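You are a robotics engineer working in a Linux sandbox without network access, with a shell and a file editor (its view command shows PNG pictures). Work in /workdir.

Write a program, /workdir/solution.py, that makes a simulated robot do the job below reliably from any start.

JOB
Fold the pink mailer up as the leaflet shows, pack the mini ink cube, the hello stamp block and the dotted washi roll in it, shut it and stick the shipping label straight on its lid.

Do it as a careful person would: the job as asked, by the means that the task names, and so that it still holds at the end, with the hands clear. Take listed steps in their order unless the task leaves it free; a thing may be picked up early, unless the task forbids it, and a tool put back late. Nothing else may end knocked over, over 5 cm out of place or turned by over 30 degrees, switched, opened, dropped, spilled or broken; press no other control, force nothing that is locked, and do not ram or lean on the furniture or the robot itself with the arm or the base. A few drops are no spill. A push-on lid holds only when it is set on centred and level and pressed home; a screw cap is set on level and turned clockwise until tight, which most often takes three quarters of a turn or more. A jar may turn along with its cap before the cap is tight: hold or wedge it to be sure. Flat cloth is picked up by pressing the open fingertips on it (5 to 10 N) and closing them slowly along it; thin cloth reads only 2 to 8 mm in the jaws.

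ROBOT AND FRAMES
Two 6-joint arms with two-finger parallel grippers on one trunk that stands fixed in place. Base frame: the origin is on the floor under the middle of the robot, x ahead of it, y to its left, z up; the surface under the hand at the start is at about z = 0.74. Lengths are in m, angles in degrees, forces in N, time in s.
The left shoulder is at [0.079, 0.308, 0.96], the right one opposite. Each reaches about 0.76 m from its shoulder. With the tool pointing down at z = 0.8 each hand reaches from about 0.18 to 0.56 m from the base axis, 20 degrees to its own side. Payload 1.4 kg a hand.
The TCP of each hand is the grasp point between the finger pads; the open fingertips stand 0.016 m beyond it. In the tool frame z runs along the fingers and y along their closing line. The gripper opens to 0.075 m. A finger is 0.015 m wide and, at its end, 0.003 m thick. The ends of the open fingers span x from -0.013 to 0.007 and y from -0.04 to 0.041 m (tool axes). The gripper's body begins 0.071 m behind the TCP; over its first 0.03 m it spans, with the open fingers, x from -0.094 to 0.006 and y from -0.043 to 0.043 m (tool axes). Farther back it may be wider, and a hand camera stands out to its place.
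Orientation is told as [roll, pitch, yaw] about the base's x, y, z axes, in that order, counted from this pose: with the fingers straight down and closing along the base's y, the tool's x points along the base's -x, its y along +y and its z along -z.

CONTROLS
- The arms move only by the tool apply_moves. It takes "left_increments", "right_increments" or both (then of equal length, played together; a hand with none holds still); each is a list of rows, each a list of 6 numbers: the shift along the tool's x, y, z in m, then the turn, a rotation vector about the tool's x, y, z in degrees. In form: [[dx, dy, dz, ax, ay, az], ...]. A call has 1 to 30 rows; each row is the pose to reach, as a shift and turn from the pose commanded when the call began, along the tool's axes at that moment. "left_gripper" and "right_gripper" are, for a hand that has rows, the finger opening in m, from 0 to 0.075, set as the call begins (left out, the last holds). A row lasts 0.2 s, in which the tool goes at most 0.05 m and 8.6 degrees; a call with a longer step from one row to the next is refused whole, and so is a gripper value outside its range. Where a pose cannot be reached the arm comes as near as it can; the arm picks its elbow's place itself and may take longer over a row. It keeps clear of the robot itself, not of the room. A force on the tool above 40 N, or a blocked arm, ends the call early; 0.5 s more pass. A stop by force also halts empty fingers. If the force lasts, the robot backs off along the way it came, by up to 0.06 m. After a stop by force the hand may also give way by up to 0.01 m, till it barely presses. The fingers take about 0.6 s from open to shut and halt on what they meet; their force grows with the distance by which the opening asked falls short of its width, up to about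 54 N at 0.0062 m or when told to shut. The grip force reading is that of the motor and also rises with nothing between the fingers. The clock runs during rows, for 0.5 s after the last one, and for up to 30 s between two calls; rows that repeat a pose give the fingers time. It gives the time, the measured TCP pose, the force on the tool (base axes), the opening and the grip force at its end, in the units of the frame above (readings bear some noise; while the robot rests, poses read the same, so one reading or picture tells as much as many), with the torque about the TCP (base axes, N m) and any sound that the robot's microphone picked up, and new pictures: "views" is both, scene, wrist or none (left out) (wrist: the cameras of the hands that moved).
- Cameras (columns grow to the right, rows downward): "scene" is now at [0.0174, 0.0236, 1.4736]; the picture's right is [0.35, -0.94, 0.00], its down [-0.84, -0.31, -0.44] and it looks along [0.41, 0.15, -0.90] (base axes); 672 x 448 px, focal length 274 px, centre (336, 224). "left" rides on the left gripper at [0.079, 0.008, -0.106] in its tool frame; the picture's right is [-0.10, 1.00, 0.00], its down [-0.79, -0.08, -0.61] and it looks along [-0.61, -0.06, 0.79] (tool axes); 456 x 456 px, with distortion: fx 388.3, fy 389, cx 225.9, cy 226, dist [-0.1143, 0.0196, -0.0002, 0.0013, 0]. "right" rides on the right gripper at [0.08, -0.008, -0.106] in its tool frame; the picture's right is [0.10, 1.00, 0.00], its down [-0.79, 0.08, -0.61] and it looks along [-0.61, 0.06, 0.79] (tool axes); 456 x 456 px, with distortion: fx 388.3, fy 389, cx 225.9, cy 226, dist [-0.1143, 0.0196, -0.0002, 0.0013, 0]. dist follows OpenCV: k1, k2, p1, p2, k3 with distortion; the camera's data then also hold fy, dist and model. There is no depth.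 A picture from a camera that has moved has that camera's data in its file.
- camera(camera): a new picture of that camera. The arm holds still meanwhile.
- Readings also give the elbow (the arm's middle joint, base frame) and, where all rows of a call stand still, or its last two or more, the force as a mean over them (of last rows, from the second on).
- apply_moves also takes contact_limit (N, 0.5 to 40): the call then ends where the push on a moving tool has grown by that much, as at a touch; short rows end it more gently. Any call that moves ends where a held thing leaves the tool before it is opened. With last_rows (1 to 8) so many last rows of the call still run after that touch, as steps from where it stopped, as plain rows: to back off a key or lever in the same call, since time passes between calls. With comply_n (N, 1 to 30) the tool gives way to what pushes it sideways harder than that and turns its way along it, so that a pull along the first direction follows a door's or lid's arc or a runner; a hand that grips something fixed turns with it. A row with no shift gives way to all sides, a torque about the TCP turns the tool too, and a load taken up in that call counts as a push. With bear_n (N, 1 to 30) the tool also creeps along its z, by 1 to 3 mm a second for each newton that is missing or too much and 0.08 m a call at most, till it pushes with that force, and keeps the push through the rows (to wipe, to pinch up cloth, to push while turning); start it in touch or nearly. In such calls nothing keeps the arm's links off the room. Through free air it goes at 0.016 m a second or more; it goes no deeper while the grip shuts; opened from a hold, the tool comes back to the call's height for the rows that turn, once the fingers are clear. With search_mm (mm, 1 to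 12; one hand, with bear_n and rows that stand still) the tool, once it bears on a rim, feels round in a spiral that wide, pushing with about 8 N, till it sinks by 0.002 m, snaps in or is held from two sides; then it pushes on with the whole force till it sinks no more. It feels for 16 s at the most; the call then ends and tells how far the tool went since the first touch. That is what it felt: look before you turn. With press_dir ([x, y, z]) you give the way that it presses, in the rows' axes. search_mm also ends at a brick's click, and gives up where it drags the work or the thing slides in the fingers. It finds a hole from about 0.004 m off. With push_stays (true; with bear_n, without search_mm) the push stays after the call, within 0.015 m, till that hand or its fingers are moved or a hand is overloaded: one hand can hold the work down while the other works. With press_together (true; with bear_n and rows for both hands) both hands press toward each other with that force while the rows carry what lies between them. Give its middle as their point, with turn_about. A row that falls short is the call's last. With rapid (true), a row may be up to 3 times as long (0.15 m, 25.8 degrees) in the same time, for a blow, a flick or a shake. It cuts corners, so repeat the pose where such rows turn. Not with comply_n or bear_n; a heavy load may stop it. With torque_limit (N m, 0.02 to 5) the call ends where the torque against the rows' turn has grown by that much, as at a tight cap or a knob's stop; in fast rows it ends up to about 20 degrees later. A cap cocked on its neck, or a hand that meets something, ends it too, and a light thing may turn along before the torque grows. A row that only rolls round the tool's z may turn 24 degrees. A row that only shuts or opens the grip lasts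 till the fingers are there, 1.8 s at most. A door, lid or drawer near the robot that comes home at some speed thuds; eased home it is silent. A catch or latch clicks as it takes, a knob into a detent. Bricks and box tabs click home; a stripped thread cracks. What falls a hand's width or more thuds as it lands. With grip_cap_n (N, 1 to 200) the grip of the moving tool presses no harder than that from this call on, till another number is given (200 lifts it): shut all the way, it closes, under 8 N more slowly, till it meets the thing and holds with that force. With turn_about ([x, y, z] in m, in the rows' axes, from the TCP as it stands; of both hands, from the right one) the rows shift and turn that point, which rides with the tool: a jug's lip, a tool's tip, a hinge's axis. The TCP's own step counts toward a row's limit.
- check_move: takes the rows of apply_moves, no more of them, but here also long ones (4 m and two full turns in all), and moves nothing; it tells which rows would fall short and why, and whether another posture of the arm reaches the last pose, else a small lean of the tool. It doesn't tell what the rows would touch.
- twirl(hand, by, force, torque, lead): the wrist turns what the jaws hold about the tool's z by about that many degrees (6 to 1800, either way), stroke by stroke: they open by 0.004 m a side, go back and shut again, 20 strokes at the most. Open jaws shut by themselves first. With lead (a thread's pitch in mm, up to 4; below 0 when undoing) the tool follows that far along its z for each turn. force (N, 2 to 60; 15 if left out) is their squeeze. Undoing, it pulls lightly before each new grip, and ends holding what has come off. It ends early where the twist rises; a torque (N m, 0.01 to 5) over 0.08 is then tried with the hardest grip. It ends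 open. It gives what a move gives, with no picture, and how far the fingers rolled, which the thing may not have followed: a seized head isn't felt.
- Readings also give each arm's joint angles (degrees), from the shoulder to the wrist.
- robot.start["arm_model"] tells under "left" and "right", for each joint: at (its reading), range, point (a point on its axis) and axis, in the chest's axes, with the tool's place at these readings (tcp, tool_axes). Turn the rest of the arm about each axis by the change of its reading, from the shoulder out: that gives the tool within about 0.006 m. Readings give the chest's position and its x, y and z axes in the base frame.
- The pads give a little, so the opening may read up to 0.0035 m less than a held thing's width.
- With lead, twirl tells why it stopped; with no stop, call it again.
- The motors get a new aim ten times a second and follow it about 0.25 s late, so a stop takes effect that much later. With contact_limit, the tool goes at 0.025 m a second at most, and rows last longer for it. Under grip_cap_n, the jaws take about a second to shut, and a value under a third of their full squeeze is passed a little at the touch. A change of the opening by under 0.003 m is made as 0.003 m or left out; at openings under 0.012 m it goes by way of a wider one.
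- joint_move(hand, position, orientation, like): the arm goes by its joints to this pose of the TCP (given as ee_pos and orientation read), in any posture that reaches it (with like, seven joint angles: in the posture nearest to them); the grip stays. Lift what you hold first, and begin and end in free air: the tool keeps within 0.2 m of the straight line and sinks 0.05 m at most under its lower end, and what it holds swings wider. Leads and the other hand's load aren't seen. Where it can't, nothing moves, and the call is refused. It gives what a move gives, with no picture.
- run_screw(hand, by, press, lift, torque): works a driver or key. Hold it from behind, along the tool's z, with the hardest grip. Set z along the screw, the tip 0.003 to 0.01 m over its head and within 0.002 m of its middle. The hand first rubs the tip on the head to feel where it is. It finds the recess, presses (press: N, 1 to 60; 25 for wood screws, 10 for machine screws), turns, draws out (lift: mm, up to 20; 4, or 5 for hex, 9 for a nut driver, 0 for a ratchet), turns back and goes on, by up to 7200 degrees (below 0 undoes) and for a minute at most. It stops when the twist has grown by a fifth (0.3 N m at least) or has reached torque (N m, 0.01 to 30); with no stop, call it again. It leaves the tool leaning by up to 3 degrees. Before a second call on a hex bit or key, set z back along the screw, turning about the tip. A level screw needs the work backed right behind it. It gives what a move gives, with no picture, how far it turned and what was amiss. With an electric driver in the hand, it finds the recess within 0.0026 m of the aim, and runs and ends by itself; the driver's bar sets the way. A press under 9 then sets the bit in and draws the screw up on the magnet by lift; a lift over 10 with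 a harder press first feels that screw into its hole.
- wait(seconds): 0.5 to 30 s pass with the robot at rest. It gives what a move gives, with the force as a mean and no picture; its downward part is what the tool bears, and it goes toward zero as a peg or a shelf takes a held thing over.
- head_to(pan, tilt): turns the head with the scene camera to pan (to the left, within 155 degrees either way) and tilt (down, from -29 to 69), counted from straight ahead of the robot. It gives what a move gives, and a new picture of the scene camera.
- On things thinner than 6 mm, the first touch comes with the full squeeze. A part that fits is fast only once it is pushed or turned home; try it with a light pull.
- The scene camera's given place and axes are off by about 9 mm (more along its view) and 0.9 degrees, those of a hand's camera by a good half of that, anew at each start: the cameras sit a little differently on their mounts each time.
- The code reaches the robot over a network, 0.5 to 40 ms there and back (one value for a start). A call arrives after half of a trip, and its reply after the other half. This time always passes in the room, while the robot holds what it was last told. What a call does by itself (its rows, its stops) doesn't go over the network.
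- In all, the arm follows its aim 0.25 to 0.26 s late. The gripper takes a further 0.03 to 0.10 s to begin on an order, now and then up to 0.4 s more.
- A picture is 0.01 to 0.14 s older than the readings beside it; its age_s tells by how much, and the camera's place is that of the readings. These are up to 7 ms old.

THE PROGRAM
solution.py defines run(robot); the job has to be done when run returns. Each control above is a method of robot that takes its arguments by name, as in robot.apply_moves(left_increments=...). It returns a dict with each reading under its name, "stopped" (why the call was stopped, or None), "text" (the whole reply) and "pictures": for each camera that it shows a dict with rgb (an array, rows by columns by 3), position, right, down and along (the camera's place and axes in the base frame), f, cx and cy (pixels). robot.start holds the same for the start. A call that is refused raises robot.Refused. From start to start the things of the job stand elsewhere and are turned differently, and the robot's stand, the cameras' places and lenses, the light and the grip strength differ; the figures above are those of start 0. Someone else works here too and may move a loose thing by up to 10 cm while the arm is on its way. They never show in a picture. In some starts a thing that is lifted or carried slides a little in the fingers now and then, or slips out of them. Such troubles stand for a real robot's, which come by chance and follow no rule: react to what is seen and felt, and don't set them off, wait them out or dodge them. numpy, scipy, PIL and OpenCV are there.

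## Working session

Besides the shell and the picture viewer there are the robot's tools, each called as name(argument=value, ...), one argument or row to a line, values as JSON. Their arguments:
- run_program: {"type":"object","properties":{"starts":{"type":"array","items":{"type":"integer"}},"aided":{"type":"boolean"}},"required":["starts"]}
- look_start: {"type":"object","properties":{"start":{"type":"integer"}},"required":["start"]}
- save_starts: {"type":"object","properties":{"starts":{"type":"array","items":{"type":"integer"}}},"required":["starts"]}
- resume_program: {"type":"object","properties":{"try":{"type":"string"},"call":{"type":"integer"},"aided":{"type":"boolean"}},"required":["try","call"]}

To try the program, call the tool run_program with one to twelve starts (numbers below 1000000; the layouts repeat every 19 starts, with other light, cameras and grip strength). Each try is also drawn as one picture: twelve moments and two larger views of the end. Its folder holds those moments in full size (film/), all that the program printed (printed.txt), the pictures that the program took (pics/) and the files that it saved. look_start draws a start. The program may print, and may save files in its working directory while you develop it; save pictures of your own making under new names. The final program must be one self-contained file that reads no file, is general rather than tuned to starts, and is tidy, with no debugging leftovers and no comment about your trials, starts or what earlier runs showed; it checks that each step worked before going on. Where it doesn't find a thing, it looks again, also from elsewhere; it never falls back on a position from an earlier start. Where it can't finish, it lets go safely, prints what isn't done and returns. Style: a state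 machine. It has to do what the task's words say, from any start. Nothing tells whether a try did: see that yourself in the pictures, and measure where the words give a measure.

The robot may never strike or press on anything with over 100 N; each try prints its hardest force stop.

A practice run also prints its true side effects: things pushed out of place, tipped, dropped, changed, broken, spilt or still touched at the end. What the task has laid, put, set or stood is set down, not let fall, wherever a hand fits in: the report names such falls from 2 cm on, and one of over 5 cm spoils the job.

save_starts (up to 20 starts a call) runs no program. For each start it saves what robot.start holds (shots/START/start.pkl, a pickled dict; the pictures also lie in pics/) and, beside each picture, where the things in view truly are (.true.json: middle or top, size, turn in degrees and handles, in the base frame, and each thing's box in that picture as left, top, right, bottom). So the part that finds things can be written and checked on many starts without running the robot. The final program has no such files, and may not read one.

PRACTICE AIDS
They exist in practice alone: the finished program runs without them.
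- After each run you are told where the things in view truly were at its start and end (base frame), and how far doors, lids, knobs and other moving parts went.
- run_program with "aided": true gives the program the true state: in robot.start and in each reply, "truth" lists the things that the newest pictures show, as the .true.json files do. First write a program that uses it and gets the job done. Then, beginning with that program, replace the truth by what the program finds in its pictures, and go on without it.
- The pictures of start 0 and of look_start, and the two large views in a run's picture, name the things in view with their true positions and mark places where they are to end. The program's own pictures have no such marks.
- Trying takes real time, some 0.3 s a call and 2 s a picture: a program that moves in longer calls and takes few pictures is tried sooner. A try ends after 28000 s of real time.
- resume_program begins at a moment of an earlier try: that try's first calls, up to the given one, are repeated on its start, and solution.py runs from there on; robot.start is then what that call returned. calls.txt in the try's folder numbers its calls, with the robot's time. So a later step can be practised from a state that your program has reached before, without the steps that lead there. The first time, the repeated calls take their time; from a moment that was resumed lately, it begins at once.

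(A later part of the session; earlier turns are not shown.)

```bash
cd /workdir && cat tmp/a.txt | tail -20; dev/py dev/build.py dev && wc -l solution.py src/*
```

```text
  2784 solution.py
   234 src/10_geometry.py
   123 src/20_mailer.py
   197 src/30_vision.py
   120 src/35_things.py
   251 src/40_tracker.py
   246 src/50_motion.py
   288 src/55_hand.py
   443 src/58_strokes.py
   747 src/60_job.py
  5433 total
```

run_program(
  starts=[211,212,213,215,219,220,221,222],
  aided=true,
)

```text
start 211: the program ran to its end; ended at 1075 s after 741 calls; force stops 0; side effects: none; picture: runs/117_start211/film.png
truly, at the start (base frame, m): pink mailer middle [0.341, 0.043, 0.75], turned -93.0 degrees; mini ink cube middle [0.498, 0.384, 0.758], turned -16.0 degrees; pink mailer inside top [0.345, 0.043, 0.752], turned -93.0 degrees; hello stamp block middle [0.541, 0.198, 0.758], turned -128.0 degrees; dotted washi roll middle [0.28, 0.331, 0.757], turned 128.0 degrees; shipping label middle [0.396, -0.226, 0.824], turned -89.0 degrees; pink mailer right front ear middle [0.26, -0.055, 0.75], turned to -0.0 degrees (shut 90.0, open 0.0); pink mailer right outer wall middle [0.336, -0.067, 0.75], turned to 0.0 degrees (shut 90.0, open 0.0); pink mailer right wall top middle [0.335, -0.097, 0.75], turned to -0.0 degrees (shut 90.0, open 0.0); pink mailer front wall middle [0.263, 0.047, 0.75], turned to 0.0 degrees (shut 90.0, open 0.0); pink mailer right inner wall middle [0.333, -0.125, 0.75], turned to -0.0 degrees (shut 90.0, open 0.0); pink mailer right back ear middle [0.413, -0.063, 0.75], turned to 0.0 degrees (shut 90.0, open 0.0); pink mailer left inner wall middle [0.349, 0.212, 0.75], turned to -0.0 degrees (shut 90.0, open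 0.0); pink mailer left wall top middle [0.348, 0.183, 0.75], turned to -0.0 degrees (shut 90.0, open 0.0); pink mailer left outer wall middle [0.346, 0.153, 0.75], turned to 0.0 degrees (shut 90.0, open 0.0); pink mailer left front ear middle [0.269, 0.149, 0.75], turned to -0.0 degrees (shut 90.0, open 0.0)
truly, at the end (base frame, m): shipping label middle [0.355, 0.071, 0.803], turned -90.0 degrees; label feeder middle [0.442, -0.225, 0.786], turned -89.0 degrees; pink mailer left wall top middle [0.357, 0.169, 0.804], turned to 80.1 degrees (shut 90.0, open 0.0); pink mailer left inner wall middle [0.357, 0.165, 0.779], turned to 99.0 degrees (shut 90.0, open 0.0); pink mailer lid middle [0.357, 0.089, 0.801], turned to 91.4 degrees (shut 90.0, open 0.0); pink mailer front wall middle [0.304, 0.09, 0.777], turned to 89.2 degrees (shut 90.0, open 0.0); pink mailer tuck flap middle [0.307, 0.09, 0.776], turned to 88.1 degrees (shut 90.0, open 0.0); pink mailer right wall top middle [0.355, 0.009, 0.804], turned to 83.3 degrees (shut 90.0, open 0.0); pink mailer back wall middle [0.407, 0.088, 0.777], turned to 91.2 degrees (shut 90.0, open 0.0); pink mailer right outer wall middle [0.355, 0.005, 0.777], turned to 89.5 degrees (shut 90.0, open 0.0); green project mat middle [0.374, 0.088, 0.744], turned -89.0 degrees; pink mailer right inner wall middle [0.355, 0.013, 0.779], turned to 95.9 degrees (shut 90.0, open 0.0); pink mailer right lid wing middle [0.356, 0.018, 0.782], turned to 94.1 degrees (shut 90.0, open 0.0)
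truly, parts that move: pink mailer right front ear turns from 90 (shut) to 0 (open) degrees: -0 at the start, -0 to 154.1 on the way, 89.4 at the end; pink mailer right outer wall turns from 90 (shut) to 0 (open) degrees: 0 at the start, 0 to 90.5 on the way, 89.5 at the end; pink mailer right wall top turns from 90 (shut) to 0 (open) degrees: -0 at the start, -0.3 to 99.4 on the way, 83.3 at the end; pink mailer front wall turns from 90 (shut) to 0 (open) degrees: 0 at the start, 0 to 91.3 on the way, 89.2 at the end; pink mailer right inner wall turns from 90 (shut) to 0 (open) degrees: -0 at the start, -0 to 110.9 on the way, 95.9 at the end; pink mailer right back ear turns from 90 (shut) to 0 (open) degrees: 0 at the start, -9 to 154.6 on the way, 89.5 at the end; pink mailer left inner wall turns from 90 (shut) to 0 (open) degrees: -0 at the start, -0 to 109.8 on the way, 99 at the end; pink mailer left wall top turns from 90 (shut) to 0 (open) degrees: -0 at the start, -0 to 98.7 on the way, 80.1 at the end
The mailer is folded, packed, shut and labelled.

start 212: the program ran to its end; ended at 1115 s after 770 calls; force stops 0; side effects: none; picture: runs/117_start212/film.png
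truly, at the start (base frame, m): pink mailer middle [0.244, 0.058, 0.75], turned -89.0 degrees; mini ink cube middle [0.448, 0.404, 0.758], turned -136.0 degrees; pink mailer inside top [0.248, 0.058, 0.752], turned -89.0 degrees; hello stamp block middle [0.343, 0.413, 0.758], turned -12.0 degrees; dotted washi roll middle [0.476, 0.325, 0.757], turned -48.0 degrees; shipping label middle [0.339, -0.256, 0.824], turned -89.0 degrees; pink mailer back wall middle [0.322, 0.059, 0.75], turned to -0.0 degrees (shut 90.0, open 0.0); green project mat middle [0.319, 0.059, 0.744], turned -89.0 degrees; pink mailer left inner wall middle [0.242, 0.226, 0.75], turned to -0.0 degrees (shut 90.0, open 0.0); pink mailer right outer wall middle [0.246, -0.052, 0.75], turned to 0.0 degrees (shut 90.0, open 0.0); pink mailer right back ear middle [0.322, -0.044, 0.75], turned to 0.0 degrees (shut 90.0, open 0.0); pink mailer left wall top middle [0.242, 0.197, 0.75], turned to -0.0 degrees (shut 90.0, open 0.0); pink mailer front wall middle [0.167, 0.057, 0.75], turned to 0.0 degrees (shut 90.0, open 0.0); pink mailer right wall top middle [0.246, -0.082, 0.75], turned to -0.0 degrees (shut 90.0, open 0.0); pink mailer lid middle [0.399, 0.06, 0.75], turned to -0.0 degrees (shut 90.0, open 0.0); pink mailer left outer wall middle [0.243, 0.168, 0.75], turned to 0.0 degrees (shut 90.0, open 0.0)
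truly, at the end (base frame, m): pink mailer middle [0.362, 0.07, 0.75], turned -91.0 degrees; shipping label middle [0.358, 0.048, 0.803], turned -91.0 degrees; label feeder middle [0.385, -0.255, 0.786], turned -89.0 degrees; pink mailer left wall top middle [0.362, 0.15, 0.804], turned to 80.3 degrees (shut 90.0, open 0.0); pink mailer left inner wall middle [0.362, 0.146, 0.779], turned to 98.8 degrees (shut 90.0, open 0.0); pink mailer right wall top middle [0.361, -0.011, 0.804], turned to 80.2 degrees (shut 90.0, open 0.0); pink mailer lid middle [0.362, 0.07, 0.801], turned to 91.3 degrees (shut 90.0, open 0.0); pink mailer front wall middle [0.31, 0.07, 0.777], turned to 89.2 degrees (shut 90.0, open 0.0); pink mailer tuck flap middle [0.313, 0.07, 0.776], turned to 88.2 degrees (shut 90.0, open 0.0); pink mailer right outer wall middle [0.361, -0.014, 0.777], turned to 89.6 degrees (shut 90.0, open 0.0); pink mailer right inner wall middle [0.361, -0.007, 0.779], turned to 98.9 degrees (shut 90.0, open 0.0); pink mailer back wall middle [0.412, 0.069, 0.777], turned to 91.3 degrees (shut 90.0, open 0.0)
truly, parts that move: pink mailer back wall turns from 90 (shut) to 0 (open) degrees: -0 at the start, -0 to 146.5 on the way, 91.3 at the end; pink mailer left inner wall turns from 90 (shut) to 0 (open) degrees: -0 at the start, -0 to 109.3 on the way, 98.8 at the end; pink mailer right outer wall turns from 90 (shut) to 0 (open) degrees: 0 at the start, 0 to 90.5 on the way, 89.6 at the end; pink mailer right back ear turns from 90 (shut) to 0 (open) degrees: 0 at the start, -9.4 to 153.1 on the way, 90.1 at the end; pink mailer left wall top turns from 90 (shut) to 0 (open) degrees: -0 at the start, -0 to 99 on the way, 80.3 at the end; pink mailer front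 wall turns from 90 (shut) to 0 (open) degrees: 0 at the start, 0 to 91.4 on the way, 89.2 at the end; pink mailer right wall top turns from 90 (shut) to 0 (open) degrees: -0 at the start, -0.2 to 98.7 on the way, 80.2 at the end; pink mailer lid turns from 90 (shut) to 0 (open) degrees: -0 at the start, -8.7 to 91.5 on the way, 91.3 at the end
pack: the stamp block is not where it was
The mailer is folded, packed, shut and labelled.

start 213: the program ran to its end; ended at 1054 s after 712 calls; force stops 0; side effects: none; picture: runs/117_start213/film.png
truly, at the start (base frame, m): pink mailer middle [0.295, 0.103, 0.75], turned -90.0 degrees; mini ink cube middle [0.412, 0.479, 0.758], turned 32.0 degrees; pink mailer inside top [0.299, 0.103, 0.752], turned -90.0 degrees; hello stamp block middle [0.394, 0.366, 0.758], turned 89.0 degrees; dotted washi roll middle [0.526, 0.377, 0.757], turned -125.0 degrees; shipping label middle [0.385, -0.212, 0.824], turned -90.0 degrees; pink mailer right outer wall middle [0.295, -0.007, 0.75], turned to 0.0 degrees (shut 90.0, open 0.0); pink mailer right front ear middle [0.218, 0.001, 0.75], turned to -0.0 degrees (shut 90.0, open 0.0); pink mailer right wall top middle [0.295, -0.037, 0.75], turned to -0.0 degrees (shut 90.0, open 0.0); pink mailer right inner wall middle [0.295, -0.066, 0.75], turned to -0.0 degrees (shut 90.0, open 0.0); pink mailer right back ear middle [0.371, 0.0, 0.75], turned to 0.0 degrees (shut 90.0, open 0.0); pink mailer front wall middle [0.217, 0.103, 0.75], turned to 0.0 degrees (shut 90.0, open 0.0); pink mailer back wall middle [0.373, 0.103, 0.75], turned to -0.0 degrees (shut 90.0, open 0.0); green project mat middle [0.37, 0.103, 0.744], turned -90.0 degrees; pink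 mailer right lid wing middle [0.45, 0.011, 0.75], turned to 0.0 degrees (shut 90.0, open 0.0); pink mailer left front ear middle [0.218, 0.205, 0.75], turned to -0.0 degrees (shut 90.0, open 0.0)
truly, at the end (base frame, m): shipping label middle [0.363, 0.082, 0.803], turned -88.0 degrees; label feeder middle [0.431, -0.212, 0.786], turned -90.0 degrees; pink mailer left wall top middle [0.358, 0.183, 0.804], turned to 80.2 degrees (shut 90.0, open 0.0); pink mailer left inner wall middle [0.358, 0.179, 0.779], turned to 98.9 degrees (shut 90.0, open 0.0); pink mailer lid middle [0.36, 0.103, 0.801], turned to 91.5 degrees (shut 90.0, open 0.0); pink mailer front wall middle [0.308, 0.102, 0.777], turned to 89.3 degrees (shut 90.0, open 0.0); pink mailer tuck flap middle [0.311, 0.102, 0.776], turned to 88.0 degrees (shut 90.0, open 0.0); pink mailer back wall middle [0.411, 0.104, 0.777], turned to 91.2 degrees (shut 90.0, open 0.0); green project mat middle [0.37, 0.103, 0.744], turned -90.0 degrees; pink mailer right wall top middle [0.362, 0.023, 0.804], turned to 80.2 degrees (shut 90.0, open 0.0); pink mailer right outer wall middle [0.362, 0.02, 0.777], turned to 89.6 degrees (shut 90.0, open 0.0); pink mailer right inner wall middle [0.362, 0.027, 0.779], turned to 98.9 degrees (shut 90.0, open 0.0); pink mailer right lid wing middle [0.362, 0.033, 0.782], turned to 94.8 degrees (shut 90.0, open 0.0)
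truly, parts that move: pink mailer right outer wall turns from 90 (shut) to 0 (open) degrees: 0 at the start, 0 to 90.5 on the way, 89.6 at the end; pink mailer right front ear turns from 90 (shut) to 0 (open) degrees: -0 at the start, -0 to 156.2 on the way, 89.5 at the end; pink mailer right wall top turns from 90 (shut) to 0 (open) degrees: -0 at the start, -0.2 to 98.7 on the way, 80.2 at the end; pink mailer right inner wall turns from 90 (shut) to 0 (open) degrees: -0 at the start, -0 to 110.4 on the way, 98.9 at the end; pink mailer right back ear turns from 90 (shut) to 0 (open) degrees: 0 at the start, -10.9 to 153.8 on the way, 90.1 at the end; pink mailer front wall turns from 90 (shut) to 0 (open) degrees: 0 at the start, 0 to 91.3 on the way, 89.3 at the end; pink mailer back wall turns from 90 (shut) to 0 (open) degrees: -0 at the start, -0 to 147.3 on the way, 91.2 at the end; pink mailer right lid wing turns from 90 (shut) to 0 (open) degrees: 0 at the start, 0 to 159.6 on the way, 94.8 at the end
The mailer is folded, packed, shut and labelled.

start 215: the program ran to its end; ended at 1006 s after 688 calls; force stops 0; side effects: none; picture: runs/117_start215/film.png
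truly, at the start (base frame, m): pink mailer middle [0.377, 0.034, 0.75], turned 155.0 degrees; mini ink cube middle [0.418, 0.385, 0.758], turned -140.0 degrees; pink mailer inside top [0.376, 0.03, 0.752], turned 155.0 degrees; hello stamp block middle [0.264, 0.382, 0.758], turned 72.0 degrees; dotted washi roll middle [0.537, 0.18, 0.757], turned -10.0 degrees; shipping label middle [0.396, -0.29, 0.824], turned -89.0 degrees; label feeder middle [0.441, -0.289, 0.786], turned -89.0 degrees; pink mailer right front ear middle [0.318, 0.147, 0.75], turned to -0.0 degrees (shut 90.0, open 0.0); pink mailer right wall top middle [0.251, 0.093, 0.75], turned to -0.0 degrees (shut 90.0, open 0.0); pink mailer right outer wall middle [0.278, 0.081, 0.75], turned to 0.0 degrees (shut 90.0, open 0.0); pink mailer front wall middle [0.411, 0.104, 0.75], turned to 0.0 degrees (shut 90.0, open 0.0); pink mailer right inner wall middle [0.225, 0.106, 0.75], turned to -0.0 degrees (shut 90.0, open 0.0); pink mailer tuck flap middle [0.28, -0.172, 0.75], turned to -0.0 degrees (shut 90.0, open 0.0); green project mat middle [0.374, 0.024, 0.744], turned -89.0 degrees; pink mailer right back ear middle [0.252, 0.008, 0.75], turned to 0.0 degrees (shut 90.0, open 0.0); pink mailer left lid wing middle [0.394, -0.145, 0.75], turned to 0.0 degrees (shut 90.0, open 0.0)
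truly, at the end (base frame, m): pink mailer inside top [0.363, 0.037, 0.752], turned -90.0 degrees; shipping label middle [0.36, 0.015, 0.803], turned -90.0 degrees; label feeder middle [0.442, -0.289, 0.786], turned -89.0 degrees; pink mailer left wall top middle [0.359, 0.117, 0.804], turned to 80.3 degrees (shut 90.0, open 0.0); pink mailer left inner wall middle [0.359, 0.113, 0.779], turned to 98.8 degrees (shut 90.0, open 0.0); pink mailer right wall top middle [0.359, -0.044, 0.804], turned to 83.5 degrees (shut 90.0, open 0.0); pink mailer right outer wall middle [0.359, -0.047, 0.777], turned to 89.5 degrees (shut 90.0, open 0.0); pink mailer right inner wall middle [0.359, -0.04, 0.779], turned to 95.7 degrees (shut 90.0, open 0.0); pink mailer right lid wing middle [0.36, -0.034, 0.782], turned to 95.0 degrees (shut 90.0, open 0.0)
truly, parts that move: pink mailer right front ear turns from 90 (shut) to 0 (open) degrees: -0 at the start, -0 to 154 on the way, 89.4 at the end; pink mailer right wall top turns from 90 (shut) to 0 (open) degrees: -0 at the start, -0.2 to 99.5 on the way, 83.5 at the end; pink mailer right outer wall turns from 90 (shut) to 0 (open) degrees: 0 at the start, 0 to 90.5 on the way, 89.5 at the end; pink mailer front wall turns from 90 (shut) to 0 (open) degrees: 0 at the start, 0 to 91.3 on the way, 89.3 at the end; pink mailer right inner wall turns from 90 (shut) to 0 (open) degrees: -0 at the start, -0 to 109.9 on the way, 95.7 at the end; pink mailer tuck flap turns from 90 (shut) to 0 (open) degrees: -0 at the start, -0 to 121.4 on the way, 88 at the end; pink mailer right back ear turns from 90 (shut) to 0 (open) degrees: 0 at the start, -9.2 to 154.2 on the way, 90.2 at the end; pink mailer left lid wing turns from 90 (shut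) to 0 (open) degrees: 0 at the start, 0 to 161.6 on the way, 96 at the end
make_room: the washi roll is not where it was
The mailer is folded, packed, shut and labelled.

start 219: the program ran to its end; ended at 1299 s after 886 calls; force stops 0; side effects: none; picture: runs/117_start219/film.png
truly, at the start (base frame, m): pink mailer middle [0.254, -0.219, 0.75], turned -132.0 degrees; mini ink cube middle [0.367, 0.056, 0.758], turned -145.0 degrees; pink mailer inside top [0.257, -0.221, 0.752], turned -132.0 degrees; hello stamp block middle [0.507, -0.019, 0.758], turned 69.0 degrees; dotted washi roll middle [0.536, -0.205, 0.757], turned -79.0 degrees; shipping label middle [0.038, -0.501, 0.824], turned -135.0 degrees; pink mailer left front ear middle [0.265, -0.091, 0.75], turned to -0.0 degrees (shut 90.0, open 0.0); pink mailer left inner wall middle [0.366, -0.092, 0.75], turned to -0.0 degrees (shut 90.0, open 0.0); pink mailer left wall top middle [0.347, -0.114, 0.75], turned to -0.0 degrees (shut 90.0, open 0.0); pink mailer left outer wall middle [0.327, -0.136, 0.75], turned to 0.0 degrees (shut 90.0, open 0.0); pink mailer back wall middle [0.313, -0.271, 0.75], turned to -0.0 degrees (shut 90.0, open 0.0); pink mailer right back ear middle [0.243, -0.346, 0.75], turned to 0.0 degrees (shut 90.0, open 0.0); green project mat middle [0.251, -0.269, 0.744], turned -135.0 degrees; pink mailer right outer wall middle [0.181, -0.301, 0.75], turned to 0.0 degrees (shut 90.0, open 0.0); pink mailer lid middle [0.37, -0.321, 0.75], turned to -0.0 degrees (shut 90.0, open 0.0); pink mailer right lid wing middle [0.31, -0.39, 0.75], turned to 0.0 degrees (shut 90.0, open 0.0)
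truly, at the end (base frame, m): shipping label middle [0.384, -0.104, 0.803], turned -94.0 degrees; mailer leaflet middle [0.481, -0.502, 0.873], turned -135.0 degrees; label feeder middle [0.07, -0.534, 0.786], turned -135.0 degrees; green project mat middle [0.252, -0.269, 0.744], turned -135.0 degrees; pink mailer left wall top middle [0.39, -0.003, 0.804], turned to 79.8 degrees (shut 90.0, open 0.0); pink mailer right wall top middle [0.384, -0.163, 0.804], turned to 79.8 degrees (shut 90.0, open 0.0); pink mailer right outer wall middle [0.384, -0.167, 0.777], turned to 89.6 degrees (shut 90.0, open 0.0); pink mailer right inner wall middle [0.384, -0.16, 0.779], turned to 99.3 degrees (shut 90.0, open 0.0); pink mailer front wall middle [0.335, -0.082, 0.777], turned to 89.2 degrees (shut 90.0, open 0.0); pink mailer tuck flap middle [0.338, -0.082, 0.776], turned to 88.1 degrees (shut 90.0, open 0.0); pink mailer lid middle [0.387, -0.083, 0.801], turned to 91.4 degrees (shut 90.0, open 0.0); pink mailer back wall middle [0.438, -0.085, 0.777], turned to 91.2 degrees (shut 90.0, open 0.0); wrapped notelet pack middle [0.191, -0.842, 0.755], turned -142.0 degrees
truly, parts that move: pink mailer left front ear turns from 90 (shut) to 0 (open) degrees: -0 at the start, -0 to 155.3 on the way, 89.5 at the end; pink mailer left inner wall turns from 90 (shut) to 0 (open) degrees: -0 at the start, -0 to 110.8 on the way, 99.3 at the end; pink mailer left wall top turns from 90 (shut) to 0 (open) degrees: -0 at the start, -0.2 to 98.7 on the way, 79.8 at the end; pink mailer left outer wall turns from 90 (shut) to 0 (open) degrees: 0 at the start, 0 to 90.5 on the way, 89.6 at the end; pink mailer back wall turns from 90 (shut) to 0 (open) degrees: -0 at the start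, -0 to 143.4 on the way, 91.2 at the end; pink mailer right back ear turns from 90 (shut) to 0 (open) degrees: 0 at the start, -15.2 to 154.2 on the way, 89.4 at the end; pink mailer right outer wall turns from 90 (shut) to 0 (open) degrees: 0 at the start, 0 to 90.5 on the way, 89.6 at the end; pink mailer lid turns from 90 (shut) to 0 (open) degrees: -0 at the start, -10.1 to 91.5 on the way, 91.4 at the end
pack: a move was cut short (the arm would meet the robot's body)
wing: a move was cut short (stopped in row 3 (left hand): the arm was blocked; the commanded pose is now the measured one)
The mailer is folded, packed, shut and labelled.

start 220: the program ran to its end; ended at 1252 s after 825 calls; force stops 0; side effects: none; picture: runs/117_start220/film.png
truly, at the start (base frame, m): pink mailer middle [0.319, -0.081, 0.75], turned -97.0 degrees; mini ink cube middle [0.203, 0.204, 0.758], turned -34.0 degrees; pink mailer inside top [0.323, -0.081, 0.752], turned -97.0 degrees; hello stamp block middle [0.421, 0.188, 0.758], turned 83.0 degrees; dotted washi roll middle [0.3, 0.301, 0.757], turned 8.0 degrees; shipping label middle [0.381, -0.309, 0.824], turned -92.0 degrees; pink mailer right outer wall middle [0.306, -0.19, 0.75], turned to 0.0 degrees (shut 90.0, open 0.0); pink mailer back wall middle [0.397, -0.09, 0.75], turned to -0.0 degrees (shut 90.0, open 0.0); pink mailer front wall middle [0.242, -0.071, 0.75], turned to 0.0 degrees (shut 90.0, open 0.0); pink mailer right back ear middle [0.383, -0.191, 0.75], turned to 0.0 degrees (shut 90.0, open 0.0); pink mailer right wall top middle [0.302, -0.219, 0.75], turned to -0.0 degrees (shut 90.0, open 0.0); pink mailer right front ear middle [0.231, -0.173, 0.75], turned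 to -0.0 degrees (shut 90.0, open 0.0); pink mailer left inner wall middle [0.34, 0.087, 0.75], turned to -0.0 degrees (shut 90.0, open 0.0); pink mailer right inner wall middle [0.299, -0.248, 0.75], turned to -0.0 degrees (shut 90.0, open 0.0); pink mailer left wall top middle [0.336, 0.058, 0.75], turned to -0.0 degrees (shut 90.0, open 0.0); pink mailer left outer wall middle [0.333, 0.029, 0.75], turned to 0.0 degrees (shut 90.0, open 0.0)
truly, at the end (base frame, m): pink mailer inside top [0.365, 0.014, 0.752], turned -89.0 degrees; shipping label middle [0.36, -0.008, 0.803], turned -88.0 degrees; label feeder middle [0.426, -0.31, 0.786], turned -92.0 degrees; pink mailer left wall top middle [0.36, 0.094, 0.804], turned to 80.6 degrees (shut 90.0, open 0.0); pink mailer left inner wall middle [0.36, 0.09, 0.779], turned to 98.5 degrees (shut 90.0, open 0.0); pink mailer right wall top middle [0.362, -0.066, 0.804], turned to 80.1 degrees (shut 90.0, open 0.0); pink mailer right outer wall middle [0.362, -0.07, 0.777], turned to 89.6 degrees (shut 90.0, open 0.0); pink mailer right inner wall middle [0.362, -0.063, 0.779], turned to 99.0 degrees (shut 90.0, open 0.0); pink mailer right lid wing middle [0.363, -0.057, 0.782], turned to 94.1 degrees (shut 90.0, open 0.0)
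truly, parts that move: pink mailer right outer wall turns from 90 (shut) to 0 (open) degrees: 0 at the start, 0 to 90.5 on the way, 89.6 at the end; pink mailer back wall turns from 90 (shut) to 0 (open) degrees: -0 at the start, -0 to 143.7 on the way, 91.2 at the end; pink mailer front wall turns from 90 (shut) to 0 (open) degrees: 0 at the start, 0 to 91.3 on the way, 89.3 at the end; pink mailer right back ear turns from 90 (shut) to 0 (open) degrees: 0 at the start, -4 to 154 on the way, 90.1 at the end; pink mailer right wall top turns from 90 (shut) to 0 (open) degrees: -0 at the start, -0.2 to 98.8 on the way, 80.1 at the end; pink mailer right front ear turns from 90 (shut) to 0 (open) degrees: -0 at the start, -0 to 156.7 on the way, 89.4 at the end; pink mailer left inner wall turns from 90 (shut) to 0 (open) degrees: -0 at the start, -0 to 110.3 on the way, 98.5 at the end; pink mailer right inner wall turns from 90 (shut) to 0 (open) degrees: -0 at the start, -0 to 109.7 on the way, 99 at the end
calibrate: the left camera's pictures do not agree
calibrate: the left camera's pictures do not agree
calibrate: the left camera's pictures do not agree
pack: the ink cube has been moved
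The mailer is folded, packed, shut and labelled.

start 221: the program ran to its end; ended at 1040 s after 733 calls; force stops 0; side effects: none; picture: runs/117_start221/film.png
truly, at the start (base frame, m): pink mailer middle [0.361, 0.146, 0.75], turned -104.0 degrees; mini ink cube middle [0.25, 0.336, 0.758], turned -121.0 degrees; pink mailer inside top [0.365, 0.145, 0.752], turned -104.0 degrees; hello stamp block middle [0.501, 0.469, 0.758], turned 121.0 degrees; dotted washi roll middle [0.519, 0.283, 0.757], turned -36.0 degrees; shipping label middle [0.428, -0.197, 0.824], turned -91.0 degrees; pink mailer right front ear middle [0.261, 0.066, 0.75], turned to -0.0 degrees (shut 90.0, open 0.0); pink mailer right wall top middle [0.326, 0.01, 0.75], turned to -0.0 degrees (shut 90.0, open 0.0); pink mailer right inner wall middle [0.319, -0.018, 0.75], turned to -0.0 degrees (shut 90.0, open 0.0); pink mailer right outer wall middle [0.334, 0.039, 0.75], turned to 0.0 degrees (shut 90.0, open 0.0); pink mailer left front ear middle [0.312, 0.264, 0.75], turned to -0.0 degrees (shut 90.0, open 0.0); pink mailer right back ear middle [0.41, 0.028, 0.75], turned to 0.0 degrees (shut 90.0, open 0.0); pink mailer front wall middle [0.286, 0.165, 0.75], turned to 0.0 degrees (shut 90.0, open 0.0); pink mailer left wall top middle [0.396, 0.281, 0.75], turned to -0.0 degrees (shut 90.0, open 0.0); pink mailer left inner wall middle [0.403, 0.309, 0.75], turned to -0.0 degrees (shut 90.0, open 0.0); pink mailer left outer wall middle [0.388, 0.252, 0.75], turned to 0.0 degrees (shut 90.0, open 0.0)
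truly, at the end (base frame, m): shipping label middle [0.367, 0.094, 0.803], turned -91.0 degrees; label feeder middle [0.474, -0.197, 0.786], turned -91.0 degrees; pink mailer left wall top middle [0.367, 0.195, 0.804], turned to 79.7 degrees (shut 90.0, open 0.0); pink mailer left outer wall middle [0.367, 0.198, 0.777], turned to 89.6 degrees (shut 90.0, open 0.0); pink mailer left inner wall middle [0.367, 0.191, 0.779], turned to 99.4 degrees (shut 90.0, open 0.0); pink mailer lid middle [0.366, 0.114, 0.801], turned to 91.4 degrees (shut 90.0, open 0.0); pink mailer front wall middle [0.313, 0.116, 0.777], turned to 89.2 degrees (shut 90.0, open 0.0); pink mailer tuck flap middle [0.316, 0.116, 0.776], turned to 88.2 degrees (shut 90.0, open 0.0); pink mailer back wall middle [0.416, 0.113, 0.777], turned to 91.3 degrees (shut 90.0, open 0.0); pink mailer right wall top middle [0.363, 0.034, 0.804], turned to 83.5 degrees (shut 90.0, open 0.0); green project mat middle [0.417, 0.119, 0.744], turned -91.0 degrees; pink mailer right outer wall middle [0.363, 0.031, 0.777], turned to 89.5 degrees (shut 90.0, open 0.0); pink mailer right inner wall middle [0.363, 0.038, 0.779], turned to 95.7 degrees (shut 90.0, open 0.0); pink mailer right lid wing middle [0.364, 0.044, 0.782], turned to 93.4 degrees (shut 90.0, open 0.0)
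truly, parts that move: pink mailer right front ear turns from 90 (shut) to 0 (open) degrees: -0 at the start, -0 to 150.9 on the way, 89.4 at the end; pink mailer right wall top turns from 90 (shut) to 0 (open) degrees: -0 at the start, -0.2 to 99.3 on the way, 83.5 at the end; pink mailer right inner wall turns from 90 (shut) to 0 (open) degrees: -0 at the start, -0 to 110.2 on the way, 95.7 at the end; pink mailer right outer wall turns from 90 (shut) to 0 (open) degrees: 0 at the start, -0.1 to 90.5 on the way, 89.5 at the end; pink mailer left front ear turns from 90 (shut) to 0 (open) degrees: -0 at the start, -0 to 152.1 on the way, 89.4 at the end; pink mailer right back ear turns from 90 (shut) to 0 (open) degrees: 0 at the start, -1.4 to 153.4 on the way, 90.1 at the end; pink mailer front wall turns from 90 (shut) to 0 (open) degrees: 0 at the start, 0 to 91.3 on the way, 89.2 at the end; pink mailer left wall top turns from 90 (shut) to 0 (open) degrees: -0 at the start, -0 to 94.3 on the way, 79.7 at the end
pack: the washi roll is not in the fingers
The mailer is folded, packed, shut and labelled.

start 222: the program ran to its end; ended at 1048 s after 713 calls; force stops 0; side effects: none; picture: runs/117_start222/film.png
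truly, at the start (base frame, m): pink mailer middle [0.279, 0.04, 0.75], turned -86.0 degrees; mini ink cube middle [0.271, 0.296, 0.758], turned -9.0 degrees; pink mailer inside top [0.283, 0.04, 0.752], turned -86.0 degrees; hello stamp block middle [0.264, 0.374, 0.758], turned 89.0 degrees; dotted washi roll middle [0.369, 0.25, 0.757], turned 78.0 degrees; shipping label middle [0.337, -0.306, 0.824], turned -90.0 degrees; pink mailer right outer wall middle [0.288, -0.07, 0.75], turned to 0.0 degrees (shut 90.0, open 0.0); green project mat middle [0.322, 0.009, 0.744], turned -90.0 degrees; pink mailer front wall middle [0.202, 0.034, 0.75], turned to 0.0 degrees (shut 90.0, open 0.0); pink mailer right front ear middle [0.211, -0.068, 0.75], turned to -0.0 degrees (shut 90.0, open 0.0); pink mailer right wall top middle [0.29, -0.099, 0.75], turned to -0.0 degrees (shut 90.0, open 0.0); pink mailer back wall middle [0.357, 0.046, 0.75], turned to -0.0 degrees (shut 90.0, open 0.0); pink mailer right back ear middle [0.363, -0.056, 0.75], turned to 0.0 degrees (shut 90.0, open 0.0); pink mailer right inner wall middle [0.292, -0.128, 0.75], turned to -0.0 degrees (shut 90.0, open 0.0); pink mailer left inner wall middle [0.266, 0.208, 0.75], turned to -0.0 degrees (shut 90.0, open 0.0); pink mailer left outer wall middle [0.27, 0.15, 0.75], turned to 0.0 degrees (shut 90.0, open 0.0)
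truly, at the end (base frame, m): shipping label middle [0.36, -0.004, 0.803], turned -89.0 degrees; label feeder middle [0.383, -0.306, 0.786], turned -90.0 degrees; pink mailer left wall top middle [0.361, 0.096, 0.804], turned to 79.9 degrees (shut 90.0, open 0.0); pink mailer left outer wall middle [0.361, 0.1, 0.777], turned to 89.6 degrees (shut 90.0, open 0.0); pink mailer left inner wall middle [0.361, 0.093, 0.779], turned to 99.2 degrees (shut 90.0, open 0.0); pink mailer right wall top middle [0.361, -0.064, 0.804], turned to 79.9 degrees (shut 90.0, open 0.0); pink mailer right outer wall middle [0.361, -0.067, 0.777], turned to 89.6 degrees (shut 90.0, open 0.0); pink mailer right inner wall middle [0.361, -0.06, 0.779], turned to 99.2 degrees (shut 90.0, open 0.0)
truly, parts that move: pink mailer right outer wall turns from 90 (shut) to 0 (open) degrees: 0 at the start, 0 to 90.5 on the way, 89.6 at the end; pink mailer front wall turns from 90 (shut) to 0 (open) degrees: 0 at the start, 0 to 91.2 on the way, 89.3 at the end; pink mailer right front ear turns from 90 (shut) to 0 (open) degrees: -0 at the start, -0 to 154.5 on the way, 89.4 at the end; pink mailer right wall top turns from 90 (shut) to 0 (open) degrees: -0 at the start, -0.2 to 98.5 on the way, 79.9 at the end; pink mailer back wall turns from 90 (shut) to 0 (open) degrees: -0 at the start, -0 to 146.7 on the way, 91.2 at the end; pink mailer right back ear turns from 90 (shut) to 0 (open) degrees: 0 at the start, -9.4 to 153.5 on the way, 90.1 at the end; pink mailer right inner wall turns from 90 (shut) to 0 (open) degrees: -0 at the start, -0 to 109.8 on the way, 99.2 at the end; pink mailer left inner wall turns from 90 (shut) to 0 (open) degrees: -0 at the start, -0 to 110.2 on the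 way, 99.2 at the end
The mailer is folded, packed, shut and labelled.
```

```bash
cd /workdir && cp -r src old/src_117 && dev/py dev/build.py lib && dev/lg 117; dev/py dev/berth.py 117; cat tmp/a.txt
```

```text
211: 740 done r;!! The mailer is folded, packed, shut and labelled.;

212: 514 pack r;!the stamp block is not where it was;769 done r;!! The mailer is folded, packed, shut and labelled.;

213: 711 done r;!! The mailer is folded, packed, shut and labelled.;

215: 54 make_room l;!the washi roll is not where it was;687 done r;!! The mailer is folded, packed, shut and labelled.;

219: 581 pack l;!a move was cut short (the arm would meet the robot's body);669 wing l;!a move was cut short (stopped in row 3 (left hand): the arm was blocked; the commanded pose is now the measured one);885 done r;!! The mailer is folded, packed, shut and labelled.;

220: 6 calibrate l;!the left camera's pictures do not agree;28 calibrate left f1;!the left camera's pictures do not agree;54 calibrate left f2;!the left camera's pictures do not agree;560 pack r;!the ink cube has been moved;824 done r;!! The mailer is folded, packed, shut and labelled.;

221: 427 pack r;!the washi roll is not in the fingers;732 done r;!! The mailer is folded, packed, shut and labelled.;

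222: 712 done r;!! The mailer is folded, packed, shut and labelled.;

117 211 pur[7 1]w-s -4 tea[2 2]w-s -1 tan[14  3]w-s-13
117 212 pur[ 6 -2]w-s -3 tea[-1  3]w-s -1 tan[1 1]w-s -0
117 213 pur[ 5 -1]w-s -2 tea[0 3]w-s -1 tan[0 1]w-s -2
117 215 pur[ 4 -3]w-s -2 tea[ 3 -1]w-s -2 tan[ 4 -2]w-s -2
117 219 pur[3 1]w-s -0 tea[ 3 -1]w-s -2 tan[1 0]w-s -1
117 220 pur[ 4 -1]w-s  0 tea[ 2 -2]w-s  1 tan[-2  3]w-s  0
117 221 pur[ 5 -3]w-s -5 tea[-1  1]w-s -2 tan[-1  2]w-s  0
117 222 pur[3 0]w-s -5 tea[1 2]w-s  0 tan[-3  2]w-s -0
```

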